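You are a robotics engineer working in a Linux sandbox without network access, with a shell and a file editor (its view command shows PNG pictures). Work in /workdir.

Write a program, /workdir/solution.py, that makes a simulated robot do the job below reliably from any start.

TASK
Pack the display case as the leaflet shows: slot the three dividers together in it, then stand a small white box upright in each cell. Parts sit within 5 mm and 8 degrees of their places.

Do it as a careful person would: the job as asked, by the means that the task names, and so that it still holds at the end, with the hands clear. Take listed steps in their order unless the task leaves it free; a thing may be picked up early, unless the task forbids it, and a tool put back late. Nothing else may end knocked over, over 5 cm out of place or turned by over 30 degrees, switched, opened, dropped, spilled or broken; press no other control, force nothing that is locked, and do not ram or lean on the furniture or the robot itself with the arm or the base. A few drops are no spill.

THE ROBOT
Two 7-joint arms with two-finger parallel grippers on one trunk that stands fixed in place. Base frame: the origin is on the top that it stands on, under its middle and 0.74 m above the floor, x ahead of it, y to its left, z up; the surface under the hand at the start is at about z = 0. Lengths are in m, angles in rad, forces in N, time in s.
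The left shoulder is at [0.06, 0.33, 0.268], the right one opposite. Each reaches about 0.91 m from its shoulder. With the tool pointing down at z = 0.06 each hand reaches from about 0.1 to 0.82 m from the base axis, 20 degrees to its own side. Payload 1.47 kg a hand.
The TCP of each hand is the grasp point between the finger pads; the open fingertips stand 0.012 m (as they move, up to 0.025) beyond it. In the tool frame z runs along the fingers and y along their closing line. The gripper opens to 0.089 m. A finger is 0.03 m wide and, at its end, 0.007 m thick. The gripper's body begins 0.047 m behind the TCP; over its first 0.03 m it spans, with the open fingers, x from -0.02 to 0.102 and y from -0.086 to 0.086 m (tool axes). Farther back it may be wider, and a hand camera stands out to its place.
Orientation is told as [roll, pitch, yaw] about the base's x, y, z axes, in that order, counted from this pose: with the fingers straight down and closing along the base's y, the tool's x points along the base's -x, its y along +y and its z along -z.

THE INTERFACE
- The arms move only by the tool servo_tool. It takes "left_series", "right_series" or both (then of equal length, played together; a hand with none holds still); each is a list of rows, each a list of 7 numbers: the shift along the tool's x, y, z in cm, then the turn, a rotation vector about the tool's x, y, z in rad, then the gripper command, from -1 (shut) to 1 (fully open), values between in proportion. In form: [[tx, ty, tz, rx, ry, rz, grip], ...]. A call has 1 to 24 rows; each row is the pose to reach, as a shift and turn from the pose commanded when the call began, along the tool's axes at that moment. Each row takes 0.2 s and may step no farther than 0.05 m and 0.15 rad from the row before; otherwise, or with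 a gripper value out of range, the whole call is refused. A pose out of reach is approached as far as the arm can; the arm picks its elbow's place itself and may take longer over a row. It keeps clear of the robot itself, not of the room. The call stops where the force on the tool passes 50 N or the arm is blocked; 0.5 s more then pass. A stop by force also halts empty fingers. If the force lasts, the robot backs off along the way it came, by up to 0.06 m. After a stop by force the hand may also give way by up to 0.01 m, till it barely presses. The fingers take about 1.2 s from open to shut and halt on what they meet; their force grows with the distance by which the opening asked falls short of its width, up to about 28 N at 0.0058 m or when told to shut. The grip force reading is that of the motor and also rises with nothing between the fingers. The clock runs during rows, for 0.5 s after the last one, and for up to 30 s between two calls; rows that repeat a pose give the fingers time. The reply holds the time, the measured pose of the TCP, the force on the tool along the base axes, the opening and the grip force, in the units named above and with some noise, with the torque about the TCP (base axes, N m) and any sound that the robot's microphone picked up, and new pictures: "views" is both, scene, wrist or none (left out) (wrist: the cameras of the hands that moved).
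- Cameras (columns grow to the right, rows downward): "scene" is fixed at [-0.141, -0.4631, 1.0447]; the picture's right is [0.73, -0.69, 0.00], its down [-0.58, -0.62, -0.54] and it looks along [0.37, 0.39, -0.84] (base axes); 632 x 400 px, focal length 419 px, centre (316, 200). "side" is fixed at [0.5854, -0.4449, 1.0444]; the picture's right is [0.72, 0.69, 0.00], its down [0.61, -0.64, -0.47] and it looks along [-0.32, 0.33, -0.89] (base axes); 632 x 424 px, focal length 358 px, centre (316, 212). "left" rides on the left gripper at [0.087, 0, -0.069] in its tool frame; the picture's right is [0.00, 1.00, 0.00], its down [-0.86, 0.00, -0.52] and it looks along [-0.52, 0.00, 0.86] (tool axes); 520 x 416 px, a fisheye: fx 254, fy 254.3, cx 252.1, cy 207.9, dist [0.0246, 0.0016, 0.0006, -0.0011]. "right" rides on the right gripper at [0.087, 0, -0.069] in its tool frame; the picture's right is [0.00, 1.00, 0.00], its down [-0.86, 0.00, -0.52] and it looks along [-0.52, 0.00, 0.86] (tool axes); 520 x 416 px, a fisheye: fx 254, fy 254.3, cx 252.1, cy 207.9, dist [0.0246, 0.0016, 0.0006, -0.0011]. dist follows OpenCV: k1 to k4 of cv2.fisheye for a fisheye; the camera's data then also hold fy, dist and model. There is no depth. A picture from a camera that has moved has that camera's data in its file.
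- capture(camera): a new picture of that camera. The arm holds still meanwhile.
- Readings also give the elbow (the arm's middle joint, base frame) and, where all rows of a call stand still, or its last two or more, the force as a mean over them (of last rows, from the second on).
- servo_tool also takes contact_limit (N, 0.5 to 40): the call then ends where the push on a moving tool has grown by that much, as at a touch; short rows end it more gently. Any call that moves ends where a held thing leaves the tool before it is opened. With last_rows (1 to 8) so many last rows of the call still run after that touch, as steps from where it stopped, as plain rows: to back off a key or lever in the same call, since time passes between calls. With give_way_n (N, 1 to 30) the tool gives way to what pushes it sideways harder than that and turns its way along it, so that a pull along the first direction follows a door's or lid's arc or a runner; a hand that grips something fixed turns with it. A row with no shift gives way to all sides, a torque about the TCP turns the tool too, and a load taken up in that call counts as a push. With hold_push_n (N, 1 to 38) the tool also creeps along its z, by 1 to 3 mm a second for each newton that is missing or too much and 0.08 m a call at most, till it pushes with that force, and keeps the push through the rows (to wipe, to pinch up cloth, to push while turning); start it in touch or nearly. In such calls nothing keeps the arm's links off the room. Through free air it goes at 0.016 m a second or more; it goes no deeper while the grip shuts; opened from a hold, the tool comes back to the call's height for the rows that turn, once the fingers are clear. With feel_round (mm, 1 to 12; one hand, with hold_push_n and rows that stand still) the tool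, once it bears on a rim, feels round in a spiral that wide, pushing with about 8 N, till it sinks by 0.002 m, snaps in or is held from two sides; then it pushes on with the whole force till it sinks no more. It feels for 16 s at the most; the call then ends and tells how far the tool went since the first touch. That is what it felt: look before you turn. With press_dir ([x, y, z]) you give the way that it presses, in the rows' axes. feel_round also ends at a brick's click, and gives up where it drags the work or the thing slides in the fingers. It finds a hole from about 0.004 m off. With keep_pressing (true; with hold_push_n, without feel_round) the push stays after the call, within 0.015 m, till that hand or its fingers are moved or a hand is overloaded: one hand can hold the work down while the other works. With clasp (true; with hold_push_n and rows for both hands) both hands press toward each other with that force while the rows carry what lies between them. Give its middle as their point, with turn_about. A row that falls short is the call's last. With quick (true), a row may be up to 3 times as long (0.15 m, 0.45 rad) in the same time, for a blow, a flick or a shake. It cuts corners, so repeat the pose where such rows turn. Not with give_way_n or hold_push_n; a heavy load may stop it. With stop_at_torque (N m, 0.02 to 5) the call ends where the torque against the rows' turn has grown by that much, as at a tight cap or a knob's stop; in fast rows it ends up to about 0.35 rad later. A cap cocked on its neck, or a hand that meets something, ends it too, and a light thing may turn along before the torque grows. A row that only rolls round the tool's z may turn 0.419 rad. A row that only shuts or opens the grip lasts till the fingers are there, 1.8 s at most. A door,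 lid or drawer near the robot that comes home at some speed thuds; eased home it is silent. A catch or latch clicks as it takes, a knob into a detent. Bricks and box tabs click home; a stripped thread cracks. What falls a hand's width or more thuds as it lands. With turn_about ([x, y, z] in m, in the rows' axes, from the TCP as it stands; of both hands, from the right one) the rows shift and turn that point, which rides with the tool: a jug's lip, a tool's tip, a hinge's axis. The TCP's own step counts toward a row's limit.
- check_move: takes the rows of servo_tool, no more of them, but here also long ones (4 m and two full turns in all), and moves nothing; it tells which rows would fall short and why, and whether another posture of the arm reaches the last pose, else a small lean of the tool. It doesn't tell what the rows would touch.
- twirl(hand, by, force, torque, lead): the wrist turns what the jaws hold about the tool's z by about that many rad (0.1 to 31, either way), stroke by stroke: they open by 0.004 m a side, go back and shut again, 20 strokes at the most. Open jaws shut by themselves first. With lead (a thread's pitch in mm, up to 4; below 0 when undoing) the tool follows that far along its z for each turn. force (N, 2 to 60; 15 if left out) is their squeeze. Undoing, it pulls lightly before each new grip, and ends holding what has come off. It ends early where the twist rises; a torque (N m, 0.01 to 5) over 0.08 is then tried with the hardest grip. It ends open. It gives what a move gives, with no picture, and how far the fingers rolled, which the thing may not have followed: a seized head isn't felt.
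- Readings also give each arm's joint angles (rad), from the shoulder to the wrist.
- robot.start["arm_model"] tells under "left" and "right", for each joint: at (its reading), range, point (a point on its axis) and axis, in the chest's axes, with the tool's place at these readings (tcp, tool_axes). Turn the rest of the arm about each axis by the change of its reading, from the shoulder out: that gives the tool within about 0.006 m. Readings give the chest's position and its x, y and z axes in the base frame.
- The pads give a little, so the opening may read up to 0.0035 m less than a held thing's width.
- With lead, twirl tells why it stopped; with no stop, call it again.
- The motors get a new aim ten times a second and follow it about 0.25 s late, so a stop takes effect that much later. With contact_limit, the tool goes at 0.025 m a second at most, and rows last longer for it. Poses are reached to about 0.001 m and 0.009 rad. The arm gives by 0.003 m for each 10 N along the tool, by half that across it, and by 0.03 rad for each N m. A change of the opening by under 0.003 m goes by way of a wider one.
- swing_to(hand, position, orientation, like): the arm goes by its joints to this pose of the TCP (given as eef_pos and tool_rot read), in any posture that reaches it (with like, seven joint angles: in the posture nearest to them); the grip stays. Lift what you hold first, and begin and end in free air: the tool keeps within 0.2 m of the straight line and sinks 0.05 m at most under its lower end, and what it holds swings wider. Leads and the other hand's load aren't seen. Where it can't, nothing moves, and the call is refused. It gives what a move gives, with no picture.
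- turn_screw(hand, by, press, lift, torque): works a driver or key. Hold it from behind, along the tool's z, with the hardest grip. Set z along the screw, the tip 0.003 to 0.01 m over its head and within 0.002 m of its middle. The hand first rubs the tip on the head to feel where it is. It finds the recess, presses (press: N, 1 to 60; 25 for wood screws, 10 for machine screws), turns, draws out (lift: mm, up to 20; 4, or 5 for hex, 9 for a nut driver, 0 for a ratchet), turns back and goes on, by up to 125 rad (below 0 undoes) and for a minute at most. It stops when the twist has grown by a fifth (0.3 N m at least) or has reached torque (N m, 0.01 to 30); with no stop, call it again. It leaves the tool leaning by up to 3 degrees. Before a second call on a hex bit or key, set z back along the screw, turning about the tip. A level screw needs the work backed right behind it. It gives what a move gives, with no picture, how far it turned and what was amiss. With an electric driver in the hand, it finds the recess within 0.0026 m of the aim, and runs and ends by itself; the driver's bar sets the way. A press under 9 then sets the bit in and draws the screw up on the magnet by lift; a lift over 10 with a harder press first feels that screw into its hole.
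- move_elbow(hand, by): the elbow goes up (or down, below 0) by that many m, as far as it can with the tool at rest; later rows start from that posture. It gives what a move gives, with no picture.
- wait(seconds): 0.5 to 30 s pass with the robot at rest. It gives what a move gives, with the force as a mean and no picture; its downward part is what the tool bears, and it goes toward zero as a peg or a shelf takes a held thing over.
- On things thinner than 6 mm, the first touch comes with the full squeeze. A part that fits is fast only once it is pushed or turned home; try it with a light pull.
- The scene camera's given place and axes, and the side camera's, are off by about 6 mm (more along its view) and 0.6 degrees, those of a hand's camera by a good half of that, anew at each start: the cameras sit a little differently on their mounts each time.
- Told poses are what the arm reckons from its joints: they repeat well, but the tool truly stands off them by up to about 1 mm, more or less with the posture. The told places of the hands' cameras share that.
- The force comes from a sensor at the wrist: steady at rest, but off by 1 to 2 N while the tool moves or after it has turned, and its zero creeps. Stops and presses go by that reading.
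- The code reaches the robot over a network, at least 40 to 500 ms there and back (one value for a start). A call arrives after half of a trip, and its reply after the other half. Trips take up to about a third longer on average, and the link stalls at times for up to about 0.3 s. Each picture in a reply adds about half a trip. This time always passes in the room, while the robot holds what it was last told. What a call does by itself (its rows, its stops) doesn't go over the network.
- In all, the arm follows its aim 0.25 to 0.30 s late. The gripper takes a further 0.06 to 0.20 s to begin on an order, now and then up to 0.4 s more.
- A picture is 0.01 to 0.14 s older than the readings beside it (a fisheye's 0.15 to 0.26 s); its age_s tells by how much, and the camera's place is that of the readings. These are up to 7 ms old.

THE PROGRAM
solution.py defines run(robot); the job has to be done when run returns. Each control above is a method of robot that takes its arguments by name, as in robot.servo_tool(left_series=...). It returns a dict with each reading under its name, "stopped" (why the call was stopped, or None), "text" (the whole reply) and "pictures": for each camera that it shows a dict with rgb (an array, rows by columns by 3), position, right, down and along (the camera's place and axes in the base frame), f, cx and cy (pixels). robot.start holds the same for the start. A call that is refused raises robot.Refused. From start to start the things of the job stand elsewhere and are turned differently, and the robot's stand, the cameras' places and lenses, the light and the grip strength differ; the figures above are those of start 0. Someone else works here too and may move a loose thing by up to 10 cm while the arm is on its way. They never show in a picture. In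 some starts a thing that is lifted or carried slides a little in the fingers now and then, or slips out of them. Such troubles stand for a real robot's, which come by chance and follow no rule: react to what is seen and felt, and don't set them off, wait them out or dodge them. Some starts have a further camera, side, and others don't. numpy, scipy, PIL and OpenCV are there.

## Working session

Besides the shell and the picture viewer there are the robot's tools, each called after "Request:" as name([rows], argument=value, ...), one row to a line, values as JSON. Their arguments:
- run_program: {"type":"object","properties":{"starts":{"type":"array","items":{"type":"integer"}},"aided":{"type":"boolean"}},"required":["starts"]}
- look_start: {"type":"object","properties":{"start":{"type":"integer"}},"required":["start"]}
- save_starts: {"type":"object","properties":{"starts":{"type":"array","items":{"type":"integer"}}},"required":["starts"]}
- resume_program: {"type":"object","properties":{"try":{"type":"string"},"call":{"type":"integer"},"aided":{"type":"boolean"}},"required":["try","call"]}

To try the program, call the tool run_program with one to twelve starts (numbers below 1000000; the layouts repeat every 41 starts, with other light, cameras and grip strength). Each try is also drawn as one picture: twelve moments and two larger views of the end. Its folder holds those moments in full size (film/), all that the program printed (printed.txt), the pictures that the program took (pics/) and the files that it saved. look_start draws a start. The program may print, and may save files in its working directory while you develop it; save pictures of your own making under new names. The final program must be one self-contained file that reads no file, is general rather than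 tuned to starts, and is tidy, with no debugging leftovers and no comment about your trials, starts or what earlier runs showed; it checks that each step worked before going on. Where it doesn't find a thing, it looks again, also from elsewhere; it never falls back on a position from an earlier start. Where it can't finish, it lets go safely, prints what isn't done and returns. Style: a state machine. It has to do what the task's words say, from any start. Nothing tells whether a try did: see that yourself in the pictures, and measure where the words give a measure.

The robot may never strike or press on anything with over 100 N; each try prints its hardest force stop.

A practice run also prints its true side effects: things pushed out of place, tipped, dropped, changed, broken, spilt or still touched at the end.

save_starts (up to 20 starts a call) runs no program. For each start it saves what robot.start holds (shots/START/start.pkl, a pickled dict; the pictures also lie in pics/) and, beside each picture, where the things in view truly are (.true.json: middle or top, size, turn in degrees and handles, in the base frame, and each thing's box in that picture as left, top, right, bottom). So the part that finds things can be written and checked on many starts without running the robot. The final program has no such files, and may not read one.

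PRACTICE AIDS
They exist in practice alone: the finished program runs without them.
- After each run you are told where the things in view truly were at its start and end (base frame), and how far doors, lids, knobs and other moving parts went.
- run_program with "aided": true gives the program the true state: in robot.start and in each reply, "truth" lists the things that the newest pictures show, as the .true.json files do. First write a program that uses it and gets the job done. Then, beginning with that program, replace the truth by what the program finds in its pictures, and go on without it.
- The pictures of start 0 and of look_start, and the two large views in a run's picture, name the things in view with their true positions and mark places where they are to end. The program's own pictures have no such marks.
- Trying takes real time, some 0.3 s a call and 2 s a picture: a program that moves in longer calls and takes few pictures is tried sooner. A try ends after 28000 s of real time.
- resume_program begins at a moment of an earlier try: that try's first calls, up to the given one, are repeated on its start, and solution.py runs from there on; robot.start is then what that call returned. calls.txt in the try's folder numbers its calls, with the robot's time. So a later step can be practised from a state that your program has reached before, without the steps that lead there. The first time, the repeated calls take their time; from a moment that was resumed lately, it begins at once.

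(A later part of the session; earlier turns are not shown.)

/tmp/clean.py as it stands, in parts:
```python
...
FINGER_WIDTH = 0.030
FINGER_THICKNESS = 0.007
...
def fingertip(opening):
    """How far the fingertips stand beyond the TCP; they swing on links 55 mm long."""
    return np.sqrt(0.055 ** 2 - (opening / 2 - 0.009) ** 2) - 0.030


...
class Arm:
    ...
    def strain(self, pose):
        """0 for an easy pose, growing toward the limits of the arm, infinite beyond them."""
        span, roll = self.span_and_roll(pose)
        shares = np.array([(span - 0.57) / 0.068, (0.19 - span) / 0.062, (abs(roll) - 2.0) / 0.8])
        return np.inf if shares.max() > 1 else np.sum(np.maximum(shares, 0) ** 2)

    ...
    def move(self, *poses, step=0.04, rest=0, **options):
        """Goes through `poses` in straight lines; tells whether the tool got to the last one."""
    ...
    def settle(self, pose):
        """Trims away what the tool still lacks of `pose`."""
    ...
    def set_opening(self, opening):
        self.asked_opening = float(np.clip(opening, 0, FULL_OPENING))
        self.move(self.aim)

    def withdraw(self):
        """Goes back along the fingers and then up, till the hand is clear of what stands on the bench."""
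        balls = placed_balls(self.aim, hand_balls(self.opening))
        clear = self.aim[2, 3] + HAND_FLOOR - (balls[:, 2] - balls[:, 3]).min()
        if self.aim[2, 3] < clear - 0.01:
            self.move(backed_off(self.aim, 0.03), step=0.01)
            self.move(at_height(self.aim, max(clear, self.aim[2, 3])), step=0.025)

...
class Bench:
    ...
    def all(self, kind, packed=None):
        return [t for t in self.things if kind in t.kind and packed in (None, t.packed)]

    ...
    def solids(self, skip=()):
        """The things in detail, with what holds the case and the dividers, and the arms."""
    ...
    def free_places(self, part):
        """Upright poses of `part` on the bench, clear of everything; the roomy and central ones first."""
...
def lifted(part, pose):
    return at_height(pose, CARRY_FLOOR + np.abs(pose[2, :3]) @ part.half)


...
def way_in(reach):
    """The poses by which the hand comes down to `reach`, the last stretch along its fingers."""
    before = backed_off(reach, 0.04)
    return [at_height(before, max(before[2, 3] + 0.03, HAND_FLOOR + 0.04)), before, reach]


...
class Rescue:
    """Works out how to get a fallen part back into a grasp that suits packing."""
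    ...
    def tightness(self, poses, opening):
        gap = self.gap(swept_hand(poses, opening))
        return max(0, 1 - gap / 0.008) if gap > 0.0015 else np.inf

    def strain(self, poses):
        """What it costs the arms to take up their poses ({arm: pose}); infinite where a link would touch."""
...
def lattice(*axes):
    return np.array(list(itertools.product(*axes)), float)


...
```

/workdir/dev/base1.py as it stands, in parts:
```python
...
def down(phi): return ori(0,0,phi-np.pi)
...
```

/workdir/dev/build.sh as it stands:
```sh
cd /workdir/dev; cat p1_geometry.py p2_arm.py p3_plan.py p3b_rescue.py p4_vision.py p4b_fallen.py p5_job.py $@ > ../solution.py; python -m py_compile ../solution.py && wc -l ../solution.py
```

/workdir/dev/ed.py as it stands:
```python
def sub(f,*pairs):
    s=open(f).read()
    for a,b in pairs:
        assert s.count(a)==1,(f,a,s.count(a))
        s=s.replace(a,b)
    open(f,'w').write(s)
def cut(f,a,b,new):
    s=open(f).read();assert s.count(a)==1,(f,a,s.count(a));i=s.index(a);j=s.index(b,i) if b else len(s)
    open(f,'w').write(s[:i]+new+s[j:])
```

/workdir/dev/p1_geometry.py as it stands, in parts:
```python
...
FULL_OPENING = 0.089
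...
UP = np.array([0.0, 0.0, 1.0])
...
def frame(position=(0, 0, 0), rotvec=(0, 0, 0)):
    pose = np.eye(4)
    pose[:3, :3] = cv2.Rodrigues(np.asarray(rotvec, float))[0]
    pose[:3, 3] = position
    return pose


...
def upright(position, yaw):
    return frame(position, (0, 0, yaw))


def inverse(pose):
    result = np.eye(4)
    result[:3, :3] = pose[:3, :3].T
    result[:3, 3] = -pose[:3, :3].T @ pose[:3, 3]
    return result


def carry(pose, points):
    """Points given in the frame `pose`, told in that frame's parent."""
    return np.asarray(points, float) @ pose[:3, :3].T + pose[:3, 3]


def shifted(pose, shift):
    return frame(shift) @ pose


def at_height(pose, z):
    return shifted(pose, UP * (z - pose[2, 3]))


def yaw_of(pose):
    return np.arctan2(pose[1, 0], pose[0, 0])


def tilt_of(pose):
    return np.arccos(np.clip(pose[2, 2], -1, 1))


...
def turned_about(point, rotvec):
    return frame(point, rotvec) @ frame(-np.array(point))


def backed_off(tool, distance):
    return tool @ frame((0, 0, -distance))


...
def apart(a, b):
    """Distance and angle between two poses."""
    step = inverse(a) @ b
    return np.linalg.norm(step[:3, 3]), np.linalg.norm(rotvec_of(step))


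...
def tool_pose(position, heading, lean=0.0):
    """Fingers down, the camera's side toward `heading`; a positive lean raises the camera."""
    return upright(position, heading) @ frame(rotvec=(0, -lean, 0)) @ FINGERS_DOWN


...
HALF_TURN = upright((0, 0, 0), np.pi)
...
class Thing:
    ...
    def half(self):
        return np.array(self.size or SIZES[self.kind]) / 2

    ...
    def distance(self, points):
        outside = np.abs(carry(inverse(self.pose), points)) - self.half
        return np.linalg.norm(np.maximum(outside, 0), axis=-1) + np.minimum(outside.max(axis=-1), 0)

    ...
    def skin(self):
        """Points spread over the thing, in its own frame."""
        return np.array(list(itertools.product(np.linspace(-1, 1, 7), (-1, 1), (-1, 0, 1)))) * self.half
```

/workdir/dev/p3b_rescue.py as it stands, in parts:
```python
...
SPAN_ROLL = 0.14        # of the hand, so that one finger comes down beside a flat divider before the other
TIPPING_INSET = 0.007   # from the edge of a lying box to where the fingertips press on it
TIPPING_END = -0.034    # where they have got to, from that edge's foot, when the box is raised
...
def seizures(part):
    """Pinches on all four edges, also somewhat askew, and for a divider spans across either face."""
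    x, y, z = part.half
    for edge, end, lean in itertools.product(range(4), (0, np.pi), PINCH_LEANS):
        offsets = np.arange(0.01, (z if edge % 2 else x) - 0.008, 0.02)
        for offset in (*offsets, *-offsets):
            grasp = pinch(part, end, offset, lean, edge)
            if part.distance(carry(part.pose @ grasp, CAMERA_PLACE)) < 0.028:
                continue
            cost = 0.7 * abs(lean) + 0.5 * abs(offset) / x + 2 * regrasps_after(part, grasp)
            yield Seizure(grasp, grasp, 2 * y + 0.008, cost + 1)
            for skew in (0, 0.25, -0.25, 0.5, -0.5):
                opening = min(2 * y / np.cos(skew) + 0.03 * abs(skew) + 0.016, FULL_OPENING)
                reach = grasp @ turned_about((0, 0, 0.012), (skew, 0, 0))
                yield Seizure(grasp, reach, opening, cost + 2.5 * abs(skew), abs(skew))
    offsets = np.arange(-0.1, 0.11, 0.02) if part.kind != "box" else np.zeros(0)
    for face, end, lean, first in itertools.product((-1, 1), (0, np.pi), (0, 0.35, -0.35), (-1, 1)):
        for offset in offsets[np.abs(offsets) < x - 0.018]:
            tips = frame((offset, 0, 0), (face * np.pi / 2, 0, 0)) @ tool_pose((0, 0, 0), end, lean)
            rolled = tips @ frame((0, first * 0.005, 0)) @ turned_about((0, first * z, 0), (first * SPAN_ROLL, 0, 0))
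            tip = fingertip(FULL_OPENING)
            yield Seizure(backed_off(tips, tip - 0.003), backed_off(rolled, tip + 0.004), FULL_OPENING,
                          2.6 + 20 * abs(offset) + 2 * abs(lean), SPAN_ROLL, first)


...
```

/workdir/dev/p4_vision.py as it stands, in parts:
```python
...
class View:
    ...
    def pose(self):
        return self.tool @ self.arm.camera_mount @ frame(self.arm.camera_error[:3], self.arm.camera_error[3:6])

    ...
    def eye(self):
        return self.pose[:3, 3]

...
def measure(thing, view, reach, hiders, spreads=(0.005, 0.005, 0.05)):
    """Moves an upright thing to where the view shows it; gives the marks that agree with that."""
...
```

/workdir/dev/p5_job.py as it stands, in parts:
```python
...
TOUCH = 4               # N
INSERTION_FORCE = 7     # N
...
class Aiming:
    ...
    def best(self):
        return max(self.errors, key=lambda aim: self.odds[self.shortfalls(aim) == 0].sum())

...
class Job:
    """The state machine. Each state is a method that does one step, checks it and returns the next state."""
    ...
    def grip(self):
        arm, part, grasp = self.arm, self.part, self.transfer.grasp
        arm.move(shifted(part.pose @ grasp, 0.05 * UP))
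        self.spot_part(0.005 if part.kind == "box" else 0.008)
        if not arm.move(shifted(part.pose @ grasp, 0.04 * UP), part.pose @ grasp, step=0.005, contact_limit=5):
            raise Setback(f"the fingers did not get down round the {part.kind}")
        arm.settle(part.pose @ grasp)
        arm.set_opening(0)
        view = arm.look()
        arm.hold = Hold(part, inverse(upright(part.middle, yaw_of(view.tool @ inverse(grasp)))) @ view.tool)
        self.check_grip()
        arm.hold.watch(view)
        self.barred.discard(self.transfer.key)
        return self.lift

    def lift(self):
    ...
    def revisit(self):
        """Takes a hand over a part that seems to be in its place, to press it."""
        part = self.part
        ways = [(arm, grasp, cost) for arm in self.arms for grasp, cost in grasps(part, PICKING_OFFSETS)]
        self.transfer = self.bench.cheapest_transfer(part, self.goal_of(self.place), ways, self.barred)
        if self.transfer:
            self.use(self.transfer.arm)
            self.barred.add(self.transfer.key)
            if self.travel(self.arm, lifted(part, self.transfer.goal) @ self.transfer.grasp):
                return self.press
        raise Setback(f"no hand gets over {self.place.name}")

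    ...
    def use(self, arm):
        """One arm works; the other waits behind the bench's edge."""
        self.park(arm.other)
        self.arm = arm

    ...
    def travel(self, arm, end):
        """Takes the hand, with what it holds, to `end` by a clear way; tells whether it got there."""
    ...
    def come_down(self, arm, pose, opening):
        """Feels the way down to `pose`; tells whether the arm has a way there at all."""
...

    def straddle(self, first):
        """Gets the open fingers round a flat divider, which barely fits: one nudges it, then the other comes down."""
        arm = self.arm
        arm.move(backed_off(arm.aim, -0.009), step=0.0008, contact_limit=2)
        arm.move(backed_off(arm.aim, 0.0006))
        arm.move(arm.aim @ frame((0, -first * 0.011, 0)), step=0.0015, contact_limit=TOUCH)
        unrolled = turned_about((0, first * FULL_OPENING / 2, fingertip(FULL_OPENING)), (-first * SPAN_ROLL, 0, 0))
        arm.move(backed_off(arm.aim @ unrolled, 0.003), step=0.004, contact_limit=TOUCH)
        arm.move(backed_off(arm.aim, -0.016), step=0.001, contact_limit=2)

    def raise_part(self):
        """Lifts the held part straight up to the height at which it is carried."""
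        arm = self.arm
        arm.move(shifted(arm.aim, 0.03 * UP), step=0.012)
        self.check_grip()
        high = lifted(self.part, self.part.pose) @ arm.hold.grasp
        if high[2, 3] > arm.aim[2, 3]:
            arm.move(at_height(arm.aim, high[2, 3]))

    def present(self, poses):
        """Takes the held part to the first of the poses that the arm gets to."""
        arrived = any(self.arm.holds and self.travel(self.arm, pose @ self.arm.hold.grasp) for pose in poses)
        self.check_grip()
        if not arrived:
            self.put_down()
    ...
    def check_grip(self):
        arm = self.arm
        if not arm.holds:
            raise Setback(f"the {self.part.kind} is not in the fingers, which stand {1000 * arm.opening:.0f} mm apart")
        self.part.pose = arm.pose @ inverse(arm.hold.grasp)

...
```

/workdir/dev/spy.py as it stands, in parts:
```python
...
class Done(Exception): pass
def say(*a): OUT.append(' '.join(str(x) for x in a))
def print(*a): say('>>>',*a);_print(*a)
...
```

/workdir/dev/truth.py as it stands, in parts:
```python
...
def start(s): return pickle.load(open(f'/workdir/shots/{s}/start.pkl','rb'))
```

```bash
cd /workdir/dev; python - <<'E'
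from ed import *
sub('p4_vision.py',("""        part = self.part
        part.pose = view.tool @ inverse(self.grasp)
        measure(part, view, 0.004, [], (0.002, 0.002, 0.0002))
""","""        part = self.part
        part.pose = expected = view.tool @ inverse(self.grasp)
        measure(part, view, 0.004, [], (0.002, 0.002, 0.0002))
        if apart(part.pose, expected)[0] > 0.002:   # those were edges of something behind it
            part.pose = expected
"""))
sub('p5_job.py',("""        self.check_grip()
        self.use(self.arm)
        for rise in (0.025, 0.075):
            self.arm.move(shifted(self.arm.aim, rise * UP), step=0.005, contact_limit=15)
""","""        \"\"\"A nearly upright part is first straightened: cocked between the walls it would take the case along.\"\"\"
        arm, part = self.arm, self.part
        self.check_grip()
        self.use(arm)
        if tilt_of(part.pose) < 0.3:
            straight = upright(part.middle + (0.002 + abs(part.pose[2, 0]) * part.half[0]) * UP, yaw_of(part.pose))
            arm.move(straight @ arm.hold.grasp, step=0.004, contact_limit=INSERTION_FORCE)
        for rise in (0.025, 0.075):
            arm.move(shifted(arm.aim, rise * UP), step=0.005, contact_limit=15)
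"""))
E
cat > exp14.py <<'E'
# straddling a divider that lies flat on the bench
_po=packing_order
def truth_of(J,p,high):
    r=J.robot.r.capture(camera=J.arm.name);c=[t for t in r.get('truth') or [] if t['name']==J.part.kind and t['tilt']>45]
    if not c: r=J.robot.r.capture(camera='scene');c=[t for t in r.get('truth') or [] if t['name']==J.part.kind and t['tilt']>45]
    return c and c[0]
def strad(J,first,V):
    a=J.arm;roll,roll2,back,nudge=V;tip=fingertip(FULL_OPENING);o=[]
    a.move(backed_off(a.aim,-.009),step=.0008,contact_limit=2)
    o.append((carry(a.pose,(0,first*.0445,tip))[2])*1e3)
    if roll2<roll: a.move(backed_off(a.aim@turned_about((0,first*.0515,tip),(-first*(roll-roll2),0,0)),back or 0),step=.01)
    elif back: a.move(backed_off(a.aim,back))
    end=at_height(a.aim@frame((0,-first*nudge,0)),a.aim[2,3])
    if back is None: a.move(end,step=.0015,hold_push_n=2);a.aim=a.pose
    else: a.move(end,step=.0015,contact_limit=TOUCH)
    o.append((carry(a.pose,(0,first*.0445,tip))[2])*1e3)
    un=turned_about((0,first*FULL_OPENING/2,tip),(np.arcsin(a.aim[2,1]),0,0))
    a.move(backed_off(a.aim@un,.003),step=.004,contact_limit=TOUCH)
    a.move(backed_off(a.aim,-.016),step=.001,contact_limit=2)
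    o.append((a.pose[2,3]-tip)*1e3);o.append(a.pose[2,1]*89*first)
    return o
VS=dict(A=(.14,.14,.0006,.011),B=(.10,.10,.0004,.011),C=(.14,.07,.0003,.011),D=(.14,.14,None,.011),E=(.14,.07,.0003,.008),F=(.14,.14,0,.008),G=(.14,.14,None,.008))
def bring(J):
    a,p=J.arm,J.part;rng=np.random.default_rng(int(J.robot.start['pictures']['scene']['rgb'].sum()));CUR['tag']='press'
    sol=J.bench.solids([p])+[J.bench.case];best=[]
    for P in J.bench.free_places(p)[:400]:
        F=at_height(P,.0015)@frame(rotvec=(np.pi/2,0,0));room=min(t.distance(carry(shifted(F,.02*UP),p.skin())).min() for t in sol)
        if .25<np.linalg.norm(P[:2,3]-a.shoulder[:2])<.5 and P[0,3]<.47: best.append((-room,P))
    for room,P in sorted(best,key=first_of)[:20]:
        if any(J.travel(a,lifted(p,P@T@frame((0,.02,0),(.6,0,0)))@a.hold.grasp) for T in(np.eye(4),HALF_TURN)): break
    say('room',room);a.move(at_height(a.aim,0),step=.004,contact_limit=3);a.set_opening(.02);a.hold=None;a.move(backed_off(a.aim,.05),step=.005);a.withdraw()
    home=None;n=0
    while time.time()-CUR['t0']<1300:
        n+=1;t=truth_of(J,p,0)
        if not t or abs(t['tilt']-90)>1 or t['centre'][2]>.004: say('not flat',t);break
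        T=upright((*t['centre'][:2],.0015),np.radians(t['yaw']))@frame(rotvec=(np.pi/2,0,0));home=T if home is None else home
        if T[:3,0]@home[:3,0]<0: T=T@frame(rotvec=(0,np.pi,0))
        name=list(VS)[n%len(VS)];V=VS[name];off=rng.choice([0,.04,.08 if p.half[0]>.1 else .06]);p.pose=E=shifted(T,(0,0,rng.uniform(0,.002)))@frame(rotvec=(rng.normal(0,.025),0,0))
        R=Rescue(J.bench,p);opts=[]
        for s,end,first in itertools.product((-1,1),(0,np.pi),(-1,1)):
            tips=frame((s*off,0,0),(-np.pi/2,0,0))@tool_pose((0,0,0),end,0)
            reach=E@backed_off(tips@frame((0,first*.005,0))@turned_about((0,first*.044,0),(first*V[0],0,0)),fingertip(FULL_OPENING)+.004)
            c=R.tightness([*way_in(reach),reach@frame((0,-first*.011,0))],FULL_OPENING)+R.strain({a:reach})+apart(a.aim,reach)[1]+rng.random()
            opts.append((c,first,reach))
        c,first,reach=min(opts,key=first_of)
        if not np.isfinite(c):
            if n>40: break
            continue
        try:
            if apart(a.aim,reach)[1]>1 or n==1:
                a.withdraw()
                if not J.come_down(a,reach,FULL_OPENING): continue
            else:
                a.asked_opening=FULL_OPENING;a.move(at_height(reach,a.aim[2,3]),shifted(reach,.02*UP),step=.03);a.move(reach,step=.005,contact_limit=4);a.settle(reach)
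        except Setback: a.withdraw();continue
        o=strad(J,first,V);a.set_opening(.071);w=a.opening;low=a.pose
        a.move(shifted(a.aim,.025*UP),step=.005,contact_limit=15)
        if a.opening>.08: a.move(shifted(a.aim,.06*UP),a.aim,step=.03)
        ok=a.opening>.08
        say('T',name,int(off*1e3),int(ok),*np.round(o,1),round(w*1e3,1),round(a.opening*1e3,1))
        if ok:
            g=inverse(T)@low;g[2,3]=0;a.move(at_height(home@g,.03),step=.01);a.move(at_height(a.aim,0),step=.003,contact_limit=2)
        a.set_opening(FULL_OPENING);a.move(shifted(a.aim,.01*UP),step=.004);a.move(at_height(a.aim,.17))
    raise Done('ok')
Job.bring=bring;CUR['names'][bring]='bring'
_init=Job.__init__
def init(J,r):
    _init(J,r)
    if int(r.start['pictures']['scene']['rgb'].sum())%3: J.places[:2]=J.places[1::-1]
Job.__init__=init
E
sh build.sh spy.py exp14.py; python - <<'E'
exec(open('/workdir/dev/p1_geometry.py').read())
T=upright((0,0,0),0)@frame(rotvec=(np.pi/2,0,0));t=T@frame(rotvec=(-np.pi/2,0,0))@tool_pose((0,0,0),0,0)
r=t@frame(rotvec=(.14,0,0));print(t[:3,2].round(2),r[2,1],(r@frame(rotvec=(np.arcsin(r[2,1]),0,0)))[2,1])
E
```

```text
2681 ../solution.py
[ 0.  0. -1.] -0.1395431146442365 -1.1926300316358526e-17
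```

Request:
run_program(starts=[124,125,126,128,129,130,131,132,134,136], aided=true)

```text
start 124: the program ran to its end; ended at 990 s after 655 calls; force stops 0; side effects: none; picture: runs/040_start124/film.png
truly, at the start (base frame, m): short divider middle [0.246, 0.586, 0.052], turned -103.0 degrees; long divider middle [0.306, 0.573, 0.052], turned -103.0 degrees; long divider middle [0.366, 0.559, 0.052], turned -103.0 degrees; small white box middle [0.162, 0.007, 0.058], turned -18.0 degrees; small white box middle [0.107, -0.162, 0.058], turned 16.0 degrees; small white box middle [0.325, -0.009, 0.058], turned -70.0 degrees; small white box middle [0.319, -0.225, 0.058], turned 82.0 degrees; small white box middle [0.442, 0.128, 0.058], turned -85.0 degrees; small white box middle [0.435, -0.09, 0.058], turned -70.0 degrees; leaflet middle [0.605, 0.224, 0.133], turned -92.0 degrees; divider stand middle [0.306, 0.573, 0.015], turned -103.0 degrees; display case middle [0.285, 0.25, 0.04], turned -90.0 degrees
truly, at the end (base frame, m): short divider middle [0.458, 0.48, 0.002], turned 91.0 degrees; long divider middle [0.306, 0.573, 0.052], turned -103.0 degrees; long divider middle [0.366, 0.559, 0.052], turned -103.0 degrees; small white box middle [0.162, 0.007, 0.058], turned -18.0 degrees; small white box middle [0.107, -0.162, 0.058], turned 16.0 degrees; small white box middle [0.325, -0.009, 0.058], turned -70.0 degrees; small white box middle [0.319, -0.225, 0.058], turned 82.0 degrees; small white box middle [0.442, 0.128, 0.058], turned -85.0 degrees; small white box middle [0.435, -0.09, 0.058], turned -70.0 degrees; divider stand middle [0.306, 0.573, 0.015], turned -103.0 degrees; leaflet middle [0.61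, 0.222, 0.133], turned -93.0 degrees; display case middle [0.285, 0.25, 0.04], turned -90.0 degrees; masking tape middle [0.62, 0.82, 0.013], turned -90.0 degrees

start 125: the program ran to its end; ended at 250 s after 179 calls; force stops 0; side effects: none; picture: runs/040_start125/film.png
truly, at the start (base frame, m): short divider middle [0.327, 0.539, 0.052], turned -114.0 degrees; long divider middle [0.383, 0.513, 0.052], turned -114.0 degrees; long divider middle [0.44, 0.488, 0.052], turned -114.0 degrees; small white box middle [0.087, 0.115, 0.058], turned -51.0 degrees; small white box middle [0.226, -0.155, 0.058], turned 176.0 degrees; small white box middle [0.398, 0.031, 0.058], turned 172.0 degrees; small white box middle [0.329, -0.273, 0.058], turned 89.0 degrees; small white box middle [0.563, -0.069, 0.058], turned 172.0 degrees; small white box middle [0.455, -0.221, 0.058], turned 83.0 degrees; divider stand middle [0.383, 0.513, 0.015], turned -114.0 degrees; leaflet middle [0.621, 0.199, 0.133], turned -91.0 degrees; display case middle [0.285, 0.25, 0.04], turned -90.0 degrees
truly, at the end (base frame, m): short divider middle [0.219, -0.065, 0.002], turned -5.0 degrees; long divider middle [0.383, 0.513, 0.052], turned -114.0 degrees; long divider middle [0.44, 0.488, 0.052], turned -114.0 degrees; small white box middle [0.087, 0.115, 0.058], turned -51.0 degrees; small white box middle [0.225, -0.166, 0.058], turned 174.0 degrees; small white box middle [0.398, 0.031, 0.058], turned 172.0 degrees; small white box middle [0.329, -0.273, 0.058], turned 89.0 degrees; small white box middle [0.563, -0.069, 0.058], turned 172.0 degrees; small white box middle [0.455, -0.221, 0.058], turned 83.0 degrees; display case middle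 [0.285, 0.25, 0.04], turned -90.0 degrees; leaflet middle [0.621, 0.199, 0.133], turned -91.0 degrees

start 126: the program ran to its end; ended at 1022 s after 645 calls; force stops 0; side effects: none; picture: runs/040_start126/film.png
truly, at the start (base frame, m): short divider middle [0.133, 0.1, 0.052], turned -115.0 degrees; long divider middle [0.189, 0.074, 0.052], turned -115.0 degrees; long divider middle [0.246, 0.048, 0.052], turned -115.0 degrees; small white box middle [0.121, -0.182, 0.058], turned -60.0 degrees; small white box middle [0.178, -0.677, 0.058], turned 110.0 degrees; small white box middle [0.211, -0.465, 0.058], turned -76.0 degrees; small white box middle [0.318, -0.644, 0.058], turned -103.0 degrees; small white box middle [0.52, -0.532, 0.058], turned 4.0 degrees; small white box middle [0.52, -0.69, 0.058], turned 89.0 degrees; leaflet middle [0.548, -0.246, 0.133], turned -78.0 degrees; display case middle [0.285, -0.25, 0.04], turned -90.0 degrees; divider stand middle [0.189, 0.074, 0.015], turned -115.0 degrees
truly, at the end (base frame, m): short divider middle [0.133, 0.1, 0.052], turned -115.0 degrees; long divider middle [0.387, 0.039, 0.002], turned -132.0 degrees; long divider middle [0.245, 0.048, 0.052], turned -115.0 degrees; small white box middle [0.121, -0.182, 0.058], turned -60.0 degrees; small white box middle [0.178, -0.677, 0.058], turned 110.0 degrees; small white box middle [0.211, -0.465, 0.058], turned -76.0 degrees; small white box middle [0.318, -0.644, 0.058], turned -103.0 degrees; small white box middle [0.52, -0.532, 0.058], turned 4.0 degrees; small white box middle [0.52, -0.69, 0.058], turned 89.0 degrees; divider stand middle [0.189, 0.074, 0.015], turned -115.0 degrees; display case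 middle [0.285, -0.25, 0.04], turned -90.0 degrees; leaflet middle [0.548, -0.246, 0.133], turned -78.0 degrees

start 128: the program ran to its end; ended at 327 s after 198 calls; force stops 0; side effects: none; picture: runs/040_start128/film.png
truly, at the start (base frame, m): short divider middle [0.186, 0.147, 0.052], turned -112.0 degrees; long divider middle [0.244, 0.124, 0.052], turned -112.0 degrees; long divider middle [0.301, 0.101, 0.052], turned -112.0 degrees; small white box middle [0.177, -0.437, 0.058], turned -172.0 degrees; small white box middle [0.111, -0.753, 0.058], turned -154.0 degrees; small white box middle [0.483, -0.748, 0.058], turned -76.0 degrees; small white box middle [0.396, -0.577, 0.058], turned -38.0 degrees; small white box middle [0.454, -0.264, 0.058], turned 29.0 degrees; small white box middle [0.215, -0.543, 0.058], turned 31.0 degrees; leaflet middle [0.629, -0.2, 0.133], turned -90.0 degrees; divider stand middle [0.244, 0.124, 0.015], turned -112.0 degrees; display case middle [0.285, -0.25, 0.04], turned -90.0 degrees
truly, at the end (base frame, m): short divider middle [0.504, -0.039, 0.002], turned 89.0 degrees; long divider middle [0.244, 0.124, 0.052], turned -112.0 degrees; long divider middle [0.301, 0.101, 0.052], turned -112.0 degrees; small white box middle [0.177, -0.437, 0.058], turned -172.0 degrees; small white box middle [0.111, -0.753, 0.058], turned -154.0 degrees; small white box middle [0.483, -0.748, 0.058], turned -76.0 degrees; small white box middle [0.396, -0.577, 0.058], turned -38.0 degrees; small white box middle [0.454, -0.264, 0.058], turned 29.0 degrees; small white box middle [0.215, -0.543, 0.058], turned 31.0 degrees; leaflet middle [0.637, -0.203, 0.133], turned -92.0 degrees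; divider stand middle [0.244, 0.124, 0.015], turned -112.0 degrees; masking tape middle [0.62, 0.32, 0.013], turned -90.0 degrees; display case middle [0.285, -0.25, 0.04], turned -90.0 degrees

start 129: the program ran to its end; ended at 984 s after 636 calls; force stops 0; side effects: none; picture: runs/040_start129/film.png
truly, at the start (base frame, m): short divider middle [0.19, 0.313, 0.052], turned -85.0 degrees; long divider middle [0.252, 0.318, 0.052], turned -85.0 degrees; long divider middle [0.314, 0.323, 0.052], turned -85.0 degrees; small white box middle [0.095, -0.203, 0.058], turned 167.0 degrees; small white box middle [0.227, -0.455, 0.058], turned 94.0 degrees; small white box middle [0.213, -0.275, 0.058], turned -93.0 degrees; small white box middle [0.393, -0.444, 0.058], turned 97.0 degrees; small white box middle [0.448, -0.156, 0.058], turned 34.0 degrees; small white box middle [0.379, -0.295, 0.058], turned -78.0 degrees; leaflet middle [0.619, -0.03, 0.133], turned -90.0 degrees; display case middle [0.285, -0.05, 0.04], turned -90.0 degrees; divider stand middle [0.252, 0.318, 0.015], turned -85.0 degrees
truly, at the end (base frame, m): short divider middle [0.19, 0.313, 0.052], turned -85.0 degrees; long divider middle [0.252, 0.318, 0.052], turned -85.0 degrees; long divider middle [0.465, 0.485, 0.002], turned 135.0 degrees; small white box middle [0.095, -0.203, 0.058], turned 167.0 degrees; small white box middle [0.227, -0.455, 0.058], turned 94.0 degrees; small white box middle [0.213, -0.275, 0.058], turned -93.0 degrees; small white box middle [0.393, -0.444, 0.058], turned 97.0 degrees; small white box middle [0.448, -0.156, 0.058], turned 34.0 degrees; small white box middle [0.379, -0.295, 0.058], turned -78.0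 degrees; masking tape middle [0.635, 0.529, 0.013], turned -90.0 degrees; divider stand middle [0.252, 0.318, 0.015], turned -85.0 degrees

start 130: the program ran to its end; ended at 237 s after 167 calls; force stops 0; side effects: none; picture: runs/040_start130/film.png
truly, at the start (base frame, m): short divider middle [0.121, 0.025, 0.052], turned -82.0 degrees; long divider middle [0.183, 0.034, 0.052], turned -82.0 degrees; long divider middle [0.244, 0.043, 0.052], turned -82.0 degrees; small white box middle [0.133, -0.47, 0.058], turned 157.0 degrees; small white box middle [0.124, -0.635, 0.058], turned 176.0 degrees; small white box middle [0.31, -0.548, 0.058], turned 172.0 degrees; small white box middle [0.505, -0.548, 0.058], turned 56.0 degrees; small white box middle [0.451, -0.379, 0.058], turned 82.0 degrees; small white box middle [0.37, -0.643, 0.058], turned 169.0 degrees; divider stand middle [0.183, 0.034, 0.015], turned -82.0 degrees; display case middle [0.285, -0.25, 0.04], turned -90.0 degrees; leaflet middle [0.629, -0.232, 0.133], turned -88.0 degrees
truly, at the end (base frame, m): short divider middle [0.121, 0.025, 0.052], turned -82.0 degrees; long divider middle [0.479, -0.16, 0.002], turned 87.0 degrees; long divider middle [0.244, 0.043, 0.052], turned -82.0 degrees; small white box middle [0.133, -0.47, 0.058], turned 157.0 degrees; small white box middle [0.124, -0.635, 0.058], turned 176.0 degrees; small white box middle [0.31, -0.548, 0.058], turned 172.0 degrees; small white box middle [0.505, -0.548, 0.058], turned 56.0 degrees; small white box middle [0.451, -0.379, 0.058], turned 82.0 degrees; small white box middle [0.37, -0.643, 0.058], turned 169.0 degrees; leaflet middle [0.63, -0.232, 0.133], turned -88.0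 degrees; display case middle [0.285, -0.25, 0.04], turned -90.0 degrees; divider stand middle [0.183, 0.034, 0.015], turned -82.0 degrees

start 131: the program ran to its end; ended at 191 s after 107 calls; force stops 0; side effects: none; picture: runs/040_start131/film.png
truly, at the start (base frame, m): short divider middle [0.273, 0.572, 0.052], turned -88.0 degrees; long divider middle [0.335, 0.574, 0.052], turned -88.0 degrees; long divider middle [0.397, 0.576, 0.052], turned -88.0 degrees; small white box middle [0.444, 0.197, 0.058], turned 100.0 degrees; small white box middle [0.16, -0.197, 0.058], turned 41.0 degrees; small white box middle [0.333, 0.011, 0.058], turned -95.0 degrees; small white box middle [0.162, -0.018, 0.058], turned -121.0 degrees; small white box middle [0.437, 0.068, 0.058], turned 178.0 degrees; small white box middle [0.624, -0.121, 0.058], turned 8.0 degrees; display case middle [0.285, 0.25, 0.04], turned -90.0 degrees; leaflet middle [0.623, 0.237, 0.133], turned -88.0 degrees; divider stand middle [0.335, 0.574, 0.015], turned -88.0 degrees
truly, at the end (base frame, m): short divider middle [0.273, 0.572, 0.052], turned -88.0 degrees; long divider middle [0.466, 0.478, 0.006], turned 88.0 degrees; long divider middle [0.397, 0.576, 0.052], turned -88.0 degrees; small white box middle [0.444, 0.197, 0.058], turned 100.0 degrees; small white box middle [0.16, -0.197, 0.058], turned 41.0 degrees; small white box middle [0.333, 0.011, 0.058], turned -95.0 degrees; small white box middle [0.162, -0.018, 0.058], turned -121.0 degrees; small white box middle [0.437, 0.068, 0.058], turned 178.0 degrees; small white box middle [0.624, -0.121, 0.058], turned 8.0 degrees; leaflet middle [0.623, 0.237, 0.133], turned -88.0 degrees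; divider stand middle [0.335, 0.574, 0.015], turned -88.0 degrees; display case middle [0.285, 0.25, 0.04], turned -90.0 degrees; masking tape middle [0.62, 0.82, 0.013], turned -90.0 degrees

start 132: the program ran to its end; ended at 216 s after 159 calls; force stops 0; side effects: none; picture: runs/040_start132/film.png
truly, at the start (base frame, m): short divider middle [0.369, 0.492, 0.052], turned -77.0 degrees; long divider middle [0.43, 0.506, 0.052], turned -77.0 degrees; long divider middle [0.49, 0.521, 0.052], turned -77.0 degrees; small white box middle [0.135, -0.07, 0.058], turned 162.0 degrees; small white box middle [0.075, -0.192, 0.058], turned -89.0 degrees; small white box middle [0.282, -0.104, 0.058], turned -96.0 degrees; small white box middle [0.213, -0.278, 0.058], turned 91.0 degrees; small white box middle [0.429, -0.096, 0.058], turned 9.0 degrees; small white box middle [0.47, -0.244, 0.058], turned 70.0 degrees; leaflet middle [0.607, 0.17, 0.133], turned -91.0 degrees; display case middle [0.285, 0.15, 0.04], turned -90.0 degrees; divider stand middle [0.43, 0.506, 0.015], turned -77.0 degrees
truly, at the end (base frame, m): short divider middle [0.37, 0.492, 0.052], turned -77.0 degrees; long divider middle [0.472, 0.238, 0.002], turned 87.0 degrees; long divider middle [0.49, 0.521, 0.052], turned -77.0 degrees; small white box middle [0.135, -0.07, 0.058], turned 162.0 degrees; small white box middle [0.075, -0.192, 0.058], turned -89.0 degrees; small white box middle [0.282, -0.104, 0.058], turned -96.0 degrees; small white box middle [0.213, -0.278, 0.058], turned 91.0 degrees; small white box middle [0.429, -0.096, 0.058], turned 9.0 degrees; small white box middle [0.47, -0.244, 0.058], turned 70.0 degrees; leaflet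 middle [0.611, 0.169, 0.133], turned -92.0 degrees; divider stand middle [0.43, 0.506, 0.015], turned -77.0 degrees; display case middle [0.285, 0.15, 0.04], turned -90.0 degrees

start 134: the program ran to its end; ended at 243 s after 141 calls; force stops 0; side effects: none; picture: runs/040_start134/film.png
truly, at the start (base frame, m): short divider middle [0.34, 0.589, 0.052], turned -80.0 degrees; long divider middle [0.401, 0.6, 0.052], turned -80.0 degrees; long divider middle [0.462, 0.611, 0.052], turned -80.0 degrees; small white box middle [0.246, -0.014, 0.058], turned -98.0 degrees; small white box middle [0.137, -0.031, 0.058], turned 106.0 degrees; small white box middle [0.344, -0.014, 0.058], turned -101.0 degrees; small white box middle [0.52, -0.009, 0.058], turned -76.0 degrees; small white box middle [0.099, -0.173, 0.058], turned 29.0 degrees; small white box middle [0.467, -0.214, 0.058], turned -152.0 degrees; divider stand middle [0.401, 0.6, 0.015], turned -80.0 degrees; leaflet middle [0.627, 0.288, 0.133], turned -87.0 degrees; display case middle [0.285, 0.25, 0.04], turned -90.0 degrees
truly, at the end (base frame, m): short divider middle [0.441, 0.201, 0.002], turned 90.0 degrees; long divider middle [0.401, 0.6, 0.052], turned -80.0 degrees; long divider middle [0.462, 0.611, 0.052], turned -80.0 degrees; small white box middle [0.246, -0.014, 0.058], turned -98.0 degrees; small white box middle [0.137, -0.031, 0.058], turned 106.0 degrees; small white box middle [0.344, -0.014, 0.058], turned -101.0 degrees; small white box middle [0.52, -0.009, 0.058], turned -76.0 degrees; small white box middle [0.099, -0.173, 0.058], turned 29.0 degrees; small white box middle [0.467, -0.214, 0.058], turned -152.0 degrees; leaflet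 middle [0.627, 0.288, 0.133], turned -87.0 degrees; display case middle [0.285, 0.25, 0.04], turned -90.0 degrees

start 136: the program ran to its end; ended at 1024 s after 671 calls; force stops 0; side effects: none; picture: runs/040_start136/film.png
truly, at the start (base frame, m): short divider middle [0.178, 0.255, 0.052], turned -98.0 degrees; long divider middle [0.24, 0.247, 0.052], turned -98.0 degrees; long divider middle [0.301, 0.238, 0.052], turned -98.0 degrees; small white box middle [0.092, -0.148, 0.058], turned -55.0 degrees; small white box middle [0.116, -0.524, 0.058], turned 153.0 degrees; small white box middle [0.409, -0.377, 0.058], turned 84.0 degrees; small white box middle [0.211, -0.412, 0.058], turned 16.0 degrees; small white box middle [0.281, -0.288, 0.058], turned -170.0 degrees; small white box middle [0.394, -0.563, 0.058], turned 40.0 degrees; leaflet middle [0.534, -0.063, 0.133], turned -89.0 degrees; display case middle [0.285, -0.05, 0.04], turned -90.0 degrees
truly, at the end (base frame, m): short divider middle [0.178, 0.255, 0.052], turned -98.0 degrees; long divider middle [0.239, 0.247, 0.052], turned -98.0 degrees; long divider middle [0.462, 0.48, 0.002], turned 135.0 degrees; small white box middle [0.092, -0.148, 0.058], turned -55.0 degrees; small white box middle [0.116, -0.524, 0.058], turned 153.0 degrees; small white box middle [0.409, -0.377, 0.058], turned 84.0 degrees; small white box middle [0.211, -0.412, 0.058], turned 16.0 degrees; small white box middle [0.281, -0.288, 0.058], turned -170.0 degrees; small white box middle [0.394, -0.563, 0.058], turned 40.0 degrees; masking tape middle [0.62, 0.52, 0.013], turned -90.0 degrees; divider stand middle [0.239, 0.247, 0.015], turned -98.0 degrees
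```

```bash
cd /workdir/runs; cat 040_*/out.txt | grep "^T " | sort -k2,2 -k3,3n | cut -c3- | paste - - - | column -t -s$'\t' | cut -c1-170
```

```text
bash: column: command not found
```

```bash
cd /workdir/runs; cat 040_*/out.txt | grep "^T " | sort -k2,2 -k3,3n | cut -c3- | paste -d'|' - - - 
```

```text
A 0 1 0.8 1.4 0.6 0.4 87.8 87.8|A 0 1 0.8 1.6 0.3 -0.0 87.8 87.8|A 40 0 0.7 2.0 1.6 0.0 72.8 69.9
A 40 1 0.4 0.3 -0.3 -0.2 88.4 88.4|A 40 1 0.6 1.0 0.6 -0.4 88.9 88.9|A 40 1 0.9 1.7 0.4 0.0 88.9 88.9
A 40 1 0.9 1.9 0.2 -0.2 88.9 88.9|A 40 1 1.0 1.9 0.6 -0.4 88.4 88.4|A 40 1 1.1 1.8 0.3 -0.3 88.8 88.8
A 80 0 0.4 0.7 2.2 0.2 74.0 70.3|A 80 0 0.5 0.7 0.7 -0.5 73.1 70.8|A 80 0 0.5 1.0 0.9 0.0 73.1 71.3
A 80 0 0.6 0.8 2.4 0.4 72.9 78.4|A 80 0 1.1 1.7 1.1 -0.4 73.8 70.7|A 80 1 0.6 2.2 0.3 0.0 88.4 88.4
A 80 1 1.0 0.6 0.2 -0.4 88.9 88.9|B 0 1 0.3 0.6 0.2 -0.4 87.9 87.9|B 0 1 0.4 0.6 2.0 0.2 87.5 87.5
B 0 1 0.5 0.5 0.1 -0.1 87.9 87.9|B 0 1 0.7 0.9 0.5 -0.0 87.9 87.9|B 0 1 0.8 0.9 0.3 -0.4 88.1 88.1
B 0 1 0.9 1.0 0.4 0.3 87.9 87.9|B 40 0 0.5 0.7 2.0 -0.2 73.3 61.1|B 40 0 0.5 0.9 2.1 -0.4 72.9 70.5
B 40 0 0.6 0.8 1.2 0.2 74.5 75.6|B 40 0 0.9 1.1 3.4 -0.2 74.4 70.7|B 40 1 0.4 0.7 -0.0 0.0 88.7 88.7
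B 40 1 0.4 0.7 0.4 0.2 88.9 88.9|B 60 0 0.9 1.0 1.8 0.2 73.0 70.3|B 60 0 1.0 1.0 1.5 -0.4 75.9 70.5
B 60 1 1.0 1.0 0.6 -0.2 88.9 88.9|B 80 0 0.3 0.5 2.0 -0.0 72.5 71.3|B 80 0 0.4 0.4 2.1 -0.4 70.8 70.8
B 80 0 0.5 0.8 2.2 -0.4 73.6 74.0|B 80 0 0.6 0.8 1.3 0.2 73.6 71.0|B 80 0 0.8 0.7 2.8 -0.4 73.1 70.0
B 80 0 0.8 0.8 2.9 -0.2 72.4 70.7|B 80 0 0.8 0.9 2.3 -0.0 72.9 71.0|B 80 0 1.3 1.4 2.4 -0.2 73.7 74.0
C 0 0 0.9 0.9 0.6 0.3 87.8 70.7|C 0 1 0.4 0.3 -0.2 -0.2 87.9 87.9|C 0 1 0.5 0.4 0.2 -0.4 88.1 88.1
C 0 1 0.7 0.5 0.2 -0.2 88.1 88.1|C 0 1 0.8 0.2 0.1 -0.0 88.1 88.1|C 0 1 0.8 0.2 0.2 0.0 87.9 87.9
C 0 1 0.9 0.3 0.5 0.2 87.8 87.8|C 0 1 1.0 0.6 0.4 -0.0 87.9 87.9|C 40 0 0.7 0.5 1.0 -0.2 72.9 71.0
C 40 0 1.0 0.8 2.3 -0.2 72.8 71.1|C 40 0 1.1 0.5 2.5 -0.4 74.4 70.7|C 40 1 0.6 0.4 -0.1 -0.2 88.4 88.4
C 40 1 0.7 0.4 -0.0 -0.2 88.4 88.4|C 40 1 1.1 0.9 0.4 0.0 88.9 88.9|C 40 1 1.2 1.0 0.4 -0.0 88.4 88.4
C 60 0 1.0 1.1 3.4 -0.2 74.4 70.7|C 60 0 1.5 1.1 4.1 -0.6 71.8 71.4|C 60 1 0.9 0.6 0.6 -0.2 88.9 88.9
C 80 0 0.3 0.3 1.6 -0.4 72.8 69.9|C 80 0 0.7 0.4 2.1 -0.2 72.5 71.0|C 80 0 1.0 0.9 2.1 0.2 72.4 70.7
D 0 0 0.7 0.8 2.9 -0.6 74.1 70.7|D 0 0 1.7 0.7 0.9 -0.7 75.1 70.5|D 0 1 0.5 0.6 0.3 -0.4 87.9 87.9
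D 0 1 0.5 0.6 0.5 -0.2 88.1 88.1|D 0 1 0.8 0.6 0.1 -0.0 87.9 87.9|D 0 1 0.9 0.6 0.5 -0.2 87.8 87.8
D 0 1 0.9 0.8 0.5 -0.4 88.1 88.1|D 0 1 1.1 0.7 0.4 -0.4 87.8 87.8|D 40 0 0.6 0.8 1.2 -0.1 73.3 73.6
D 40 0 0.9 0.9 2.2 -0.0 72.4 70.3|D 40 0 1.0 1.2 1.5 -0.5 73.5 73.5|D 40 1 0.5 0.7 -0.2 -0.2 88.7 88.7
D 60 0 0.9 0.7 1.9 -0.3 74.4 70.7|D 60 0 1.0 0.9 1.2 -0.6 74.1 69.9|D 60 0 1.1 1.1 1.7 -0.4 74.4 70.7
D 60 1 1.1 1.1 0.9 -0.4 88.9 88.9|D 80 0 0.4 0.5 1.2 -0.8 73.1 69.6|D 80 0 0.7 1.0 1.0 -0.2 74.0 70.3
D 80 0 0.9 0.4 1.3 -0.2 73.6 74.0|D 80 0 1.0 0.9 2.7 -0.4 72.8 71.1|D 80 0 1.1 1.0 5.3 -6.7 72.8 70.5
D 80 0 1.8 0.3 0.1 -0.4 72.8 70.8|E 0 0 0.7 0.3 2.5 -0.3 72.9 74.0|E 0 0 1.0 0.9 1.8 0.2 74.9 70.5
E 0 1 0.7 0.3 1.7 0.0 88.1 87.7|E 0 1 0.9 0.7 0.6 0.2 87.9 87.9|E 40 0 0.5 0.3 3.2 0.4 72.9 70.3
E 40 0 1.0 0.7 2.6 0.0 72.1 70.3|E 40 0 1.1 1.7 3.5 0.3 71.8 70.7|E 40 1 0.4 0.3 0.2 -0.2 88.4 88.4
E 40 1 0.5 0.2 0.1 0.0 88.4 88.4|E 40 1 0.6 0.1 -0.1 0.2 88.4 88.4|E 40 1 0.7 0.8 0.4 -0.2 88.6 88.6
E 40 1 1.1 1.0 0.5 -0.0 87.9 87.9|E 40 1 1.2 1.3 0.9 -0.4 88.4 88.4|E 60 1 1.2 1.0 0.5 -0.0 88.4 88.4
E 80 0 0.3 0.6 2.6 -0.2 70.5 73.7|E 80 0 0.8 0.2 2.7 -0.4 72.8 69.6|E 80 0 1.2 0.8 2.4 -0.4 73.3 73.6
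E 80 1 0.5 0.1 -0.0 -0.2 88.4 88.4|E 80 1 0.7 0.5 0.3 0.3 88.6 88.6|E 80 1 1.0 0.5 0.3 -0.0 88.6 88.6
E 80 1 1.0 0.7 0.4 -0.4 88.6 88.6|F 0 0 0.9 1.0 2.4 0.2 74.9 70.7|F 0 1 0.4 0.6 -0.0 -0.3 87.9 87.9
F 0 1 0.5 0.5 1.0 0.2 88.1 88.1|F 0 1 0.6 0.5 0.2 0.0 87.9 87.9|F 0 1 0.9 0.8 0.1 -0.0 88.1 88.1
F 40 0 0.9 0.7 1.6 0.0 73.6 69.6|F 40 0 0.9 1.1 0.3 -0.0 88.6 70.7|F 40 0 1.0 1.1 1.3 0.4 87.9 70.7
F 40 1 0.4 0.4 0.1 -0.3 87.9 87.9|F 40 1 0.4 0.5 0.2 -0.6 88.4 88.4|F 40 1 0.7 0.5 -0.0 -0.0 87.9 87.9
F 40 1 1.0 1.2 0.5 -0.2 88.4 88.4|F 40 1 1.0 1.3 0.5 0.2 88.4 88.4|F 40 1 1.1 0.9 0.3 0.0 88.6 88.6
F 60 1 1.2 1.1 0.9 -0.6 88.4 88.4|F 80 1 0.9 0.8 0.1 -0.0 88.4 88.4|F 80 1 1.0 0.8 0.3 -0.2 87.8 87.8
F 80 1 1.0 1.0 0.6 -0.2 88.6 88.6|F 80 1 1.4 1.2 0.5 -0.2 88.6 88.6|G 0 1 0.6 0.7 0.2 0.2 87.9 87.9
G 0 1 0.8 0.5 0.6 -0.6 88.1 88.1|G 0 1 0.8 0.7 0.5 -0.3 87.9 87.9|G 0 1 0.9 0.8 0.5 -0.8 87.8 87.8
G 0 1 1.0 0.6 0.3 -0.3 88.1 88.1|G 40 0 0.8 0.7 0.4 -0.2 88.9 70.7|G 40 0 0.9 0.9 1.0 -0.8 73.1 66.1
G 40 1 0.3 0.5 0.1 -0.2 88.4 88.4|G 40 1 0.4 0.5 0.1 -0.4 88.7 88.7|G 40 1 0.8 0.9 0.4 -0.4 88.1 88.1
G 40 1 0.9 0.9 0.6 -0.4 87.9 87.9|G 60 0 1.7 1.5 1.6 -0.8 73.0 74.1|G 60 1 0.8 0.8 0.7 -0.4 88.4 88.4
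G 60 1 1.3 1.3 0.7 -0.6 88.9 88.9|G 80 0 0.9 0.9 0.5 -0.2 87.8 70.7|G 80 0 1.5 1.5 3.5 -0.3 73.2 70.5
G 80 1 0.8 0.4 0.3 -0.3 88.7 88.7|G 80 1 0.8 0.8 0.3 -0.6 88.4 88.4|
```

```bash
cd /workdir/dev; python - <<'E'
from ed import *
cut('p5_job.py','    def straddle(self, first):','    def raise_part(self):','''    def straddle(self, first):
        """Gets the open fingers round a flat divider, which barely fits: one nudges it, then the other comes down."""
        arm = self.arm
        middle = carry(inverse(arm.aim), self.part.middle)[0]
        touch = np.clip(middle, -FINGER_WIDTH / 2, FINGER_WIDTH / 2)
        swerve = NUDGE * (middle - touch) / ((middle - touch) ** 2 + self.part.half[0] ** 2 / 3)
        turn = turned_about((touch, first * FULL_OPENING / 2, fingertip(FULL_OPENING)), (-first * SPAN_ROLL, 0, first * swerve))
        arm.move(backed_off(arm.aim, -0.009), step=0.0008, contact_limit=2)
        arm.move(arm.aim @ frame((0, -first * (SPAN_GAP + NUDGE), 0)), step=0.0015, contact_limit=TOUCH)
        arm.move(backed_off(arm.aim @ turn, 0.003), step=0.004, contact_limit=TOUCH)
        arm.move(backed_off(arm.aim, -0.016), step=0.001, contact_limit=2)
        self.seat_fingertips()

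    def seat_fingertips(self):
        """Where the open fingers have met the bench, rocks the hand till both of them touch down."""
        arm = self.arm
        high = np.copysign(1, arm.aim[2, 1])
        upper, lower = lattice([0], np.array([high, -high]) * (FULL_OPENING / 2 + FINGER_THICKNESS), [fingertip(FULL_OPENING)])
        if carry(arm.aim, lower)[2] < 0.012:
            arm.move(arm.aim @ turned_about(upper, (-0.06 * high, 0, 0)), step=0.001, contact_limit=2)
            roll = np.clip(np.arcsin(arm.aim[2, 1]), -0.25, 0.25)
            arm.move(arm.aim @ turned_about(lower, (roll, 0, 0)), step=0.002, contact_limit=2)

''')
sub('p3b_rescue.py',("TIPPING_INSET =","SPAN_GAP = 0.005        # between that finger and the divider\nNUDGE = 0.0045          # by which it then pushes the divider\nTIPPING_INSET ="),("frame((0, first * 0.005, 0))","frame((0, first * SPAN_GAP, 0))"))
cut('exp14.py','def strad(J,first,V):','def bring(J):','''_seat=Job.seat_fingertips
def strad(J,first,V):
    global NUDGE
    a=J.arm;NUDGE=V[1];tip=fingertip(FULL_OPENING);o=[]
    def seat(J):
        o.extend(carry(a.pose,[(0,first*.0445,tip),(0,-first*.0445,tip)])[:,2]*1e3)
        if V[2]: _seat(J)
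        o.extend(carry(a.pose,[(0,first*.0445,tip),(0,-first*.0445,tip)])[:,2]*1e3)
    Job.seat_fingertips=seat;J.straddle(first);return o
VS=dict(A=(.14,.0045,1),B=(.14,.003,1),C=(.14,.0045,0))
''')
sub('exp14.py',("p.pose=E=shifted(T,(0,0,rng.uniform(0,.002)))@frame(rotvec=(rng.normal(0,.025),0,0))","p.pose=E=shifted(T,(0,0,rng.uniform(0,.002)))@frame(rotvec=(rng.normal(0,.025)*V[2],0,0))"),("<1300","<1100"),("P[0,3]<.47: best.append((-room,P))","P[0,3]<.47: best.append((-min(room,J.bench.all('leaflet')[0].distance(carry(F,p.skin())).min()-.03),P))"))
E
cat ed.py; sh build.sh spy.py exp14.py
```

```text
def sub(f,*pairs):
    s=open(f).read()
    for a,b in pairs:
        assert s.count(a)==1,(f,a,s.count(a))
        s=s.replace(a,b)
    open(f,'w').write(s)
def cut(f,a,b,new):
    s=open(f).read();assert s.count(a)==1,(f,a,s.count(a));i=s.index(a);j=s.index(b,i) if b else len(s)
    open(f,'w').write(s[:i]+new+s[j:])
2690 ../solution.py
```

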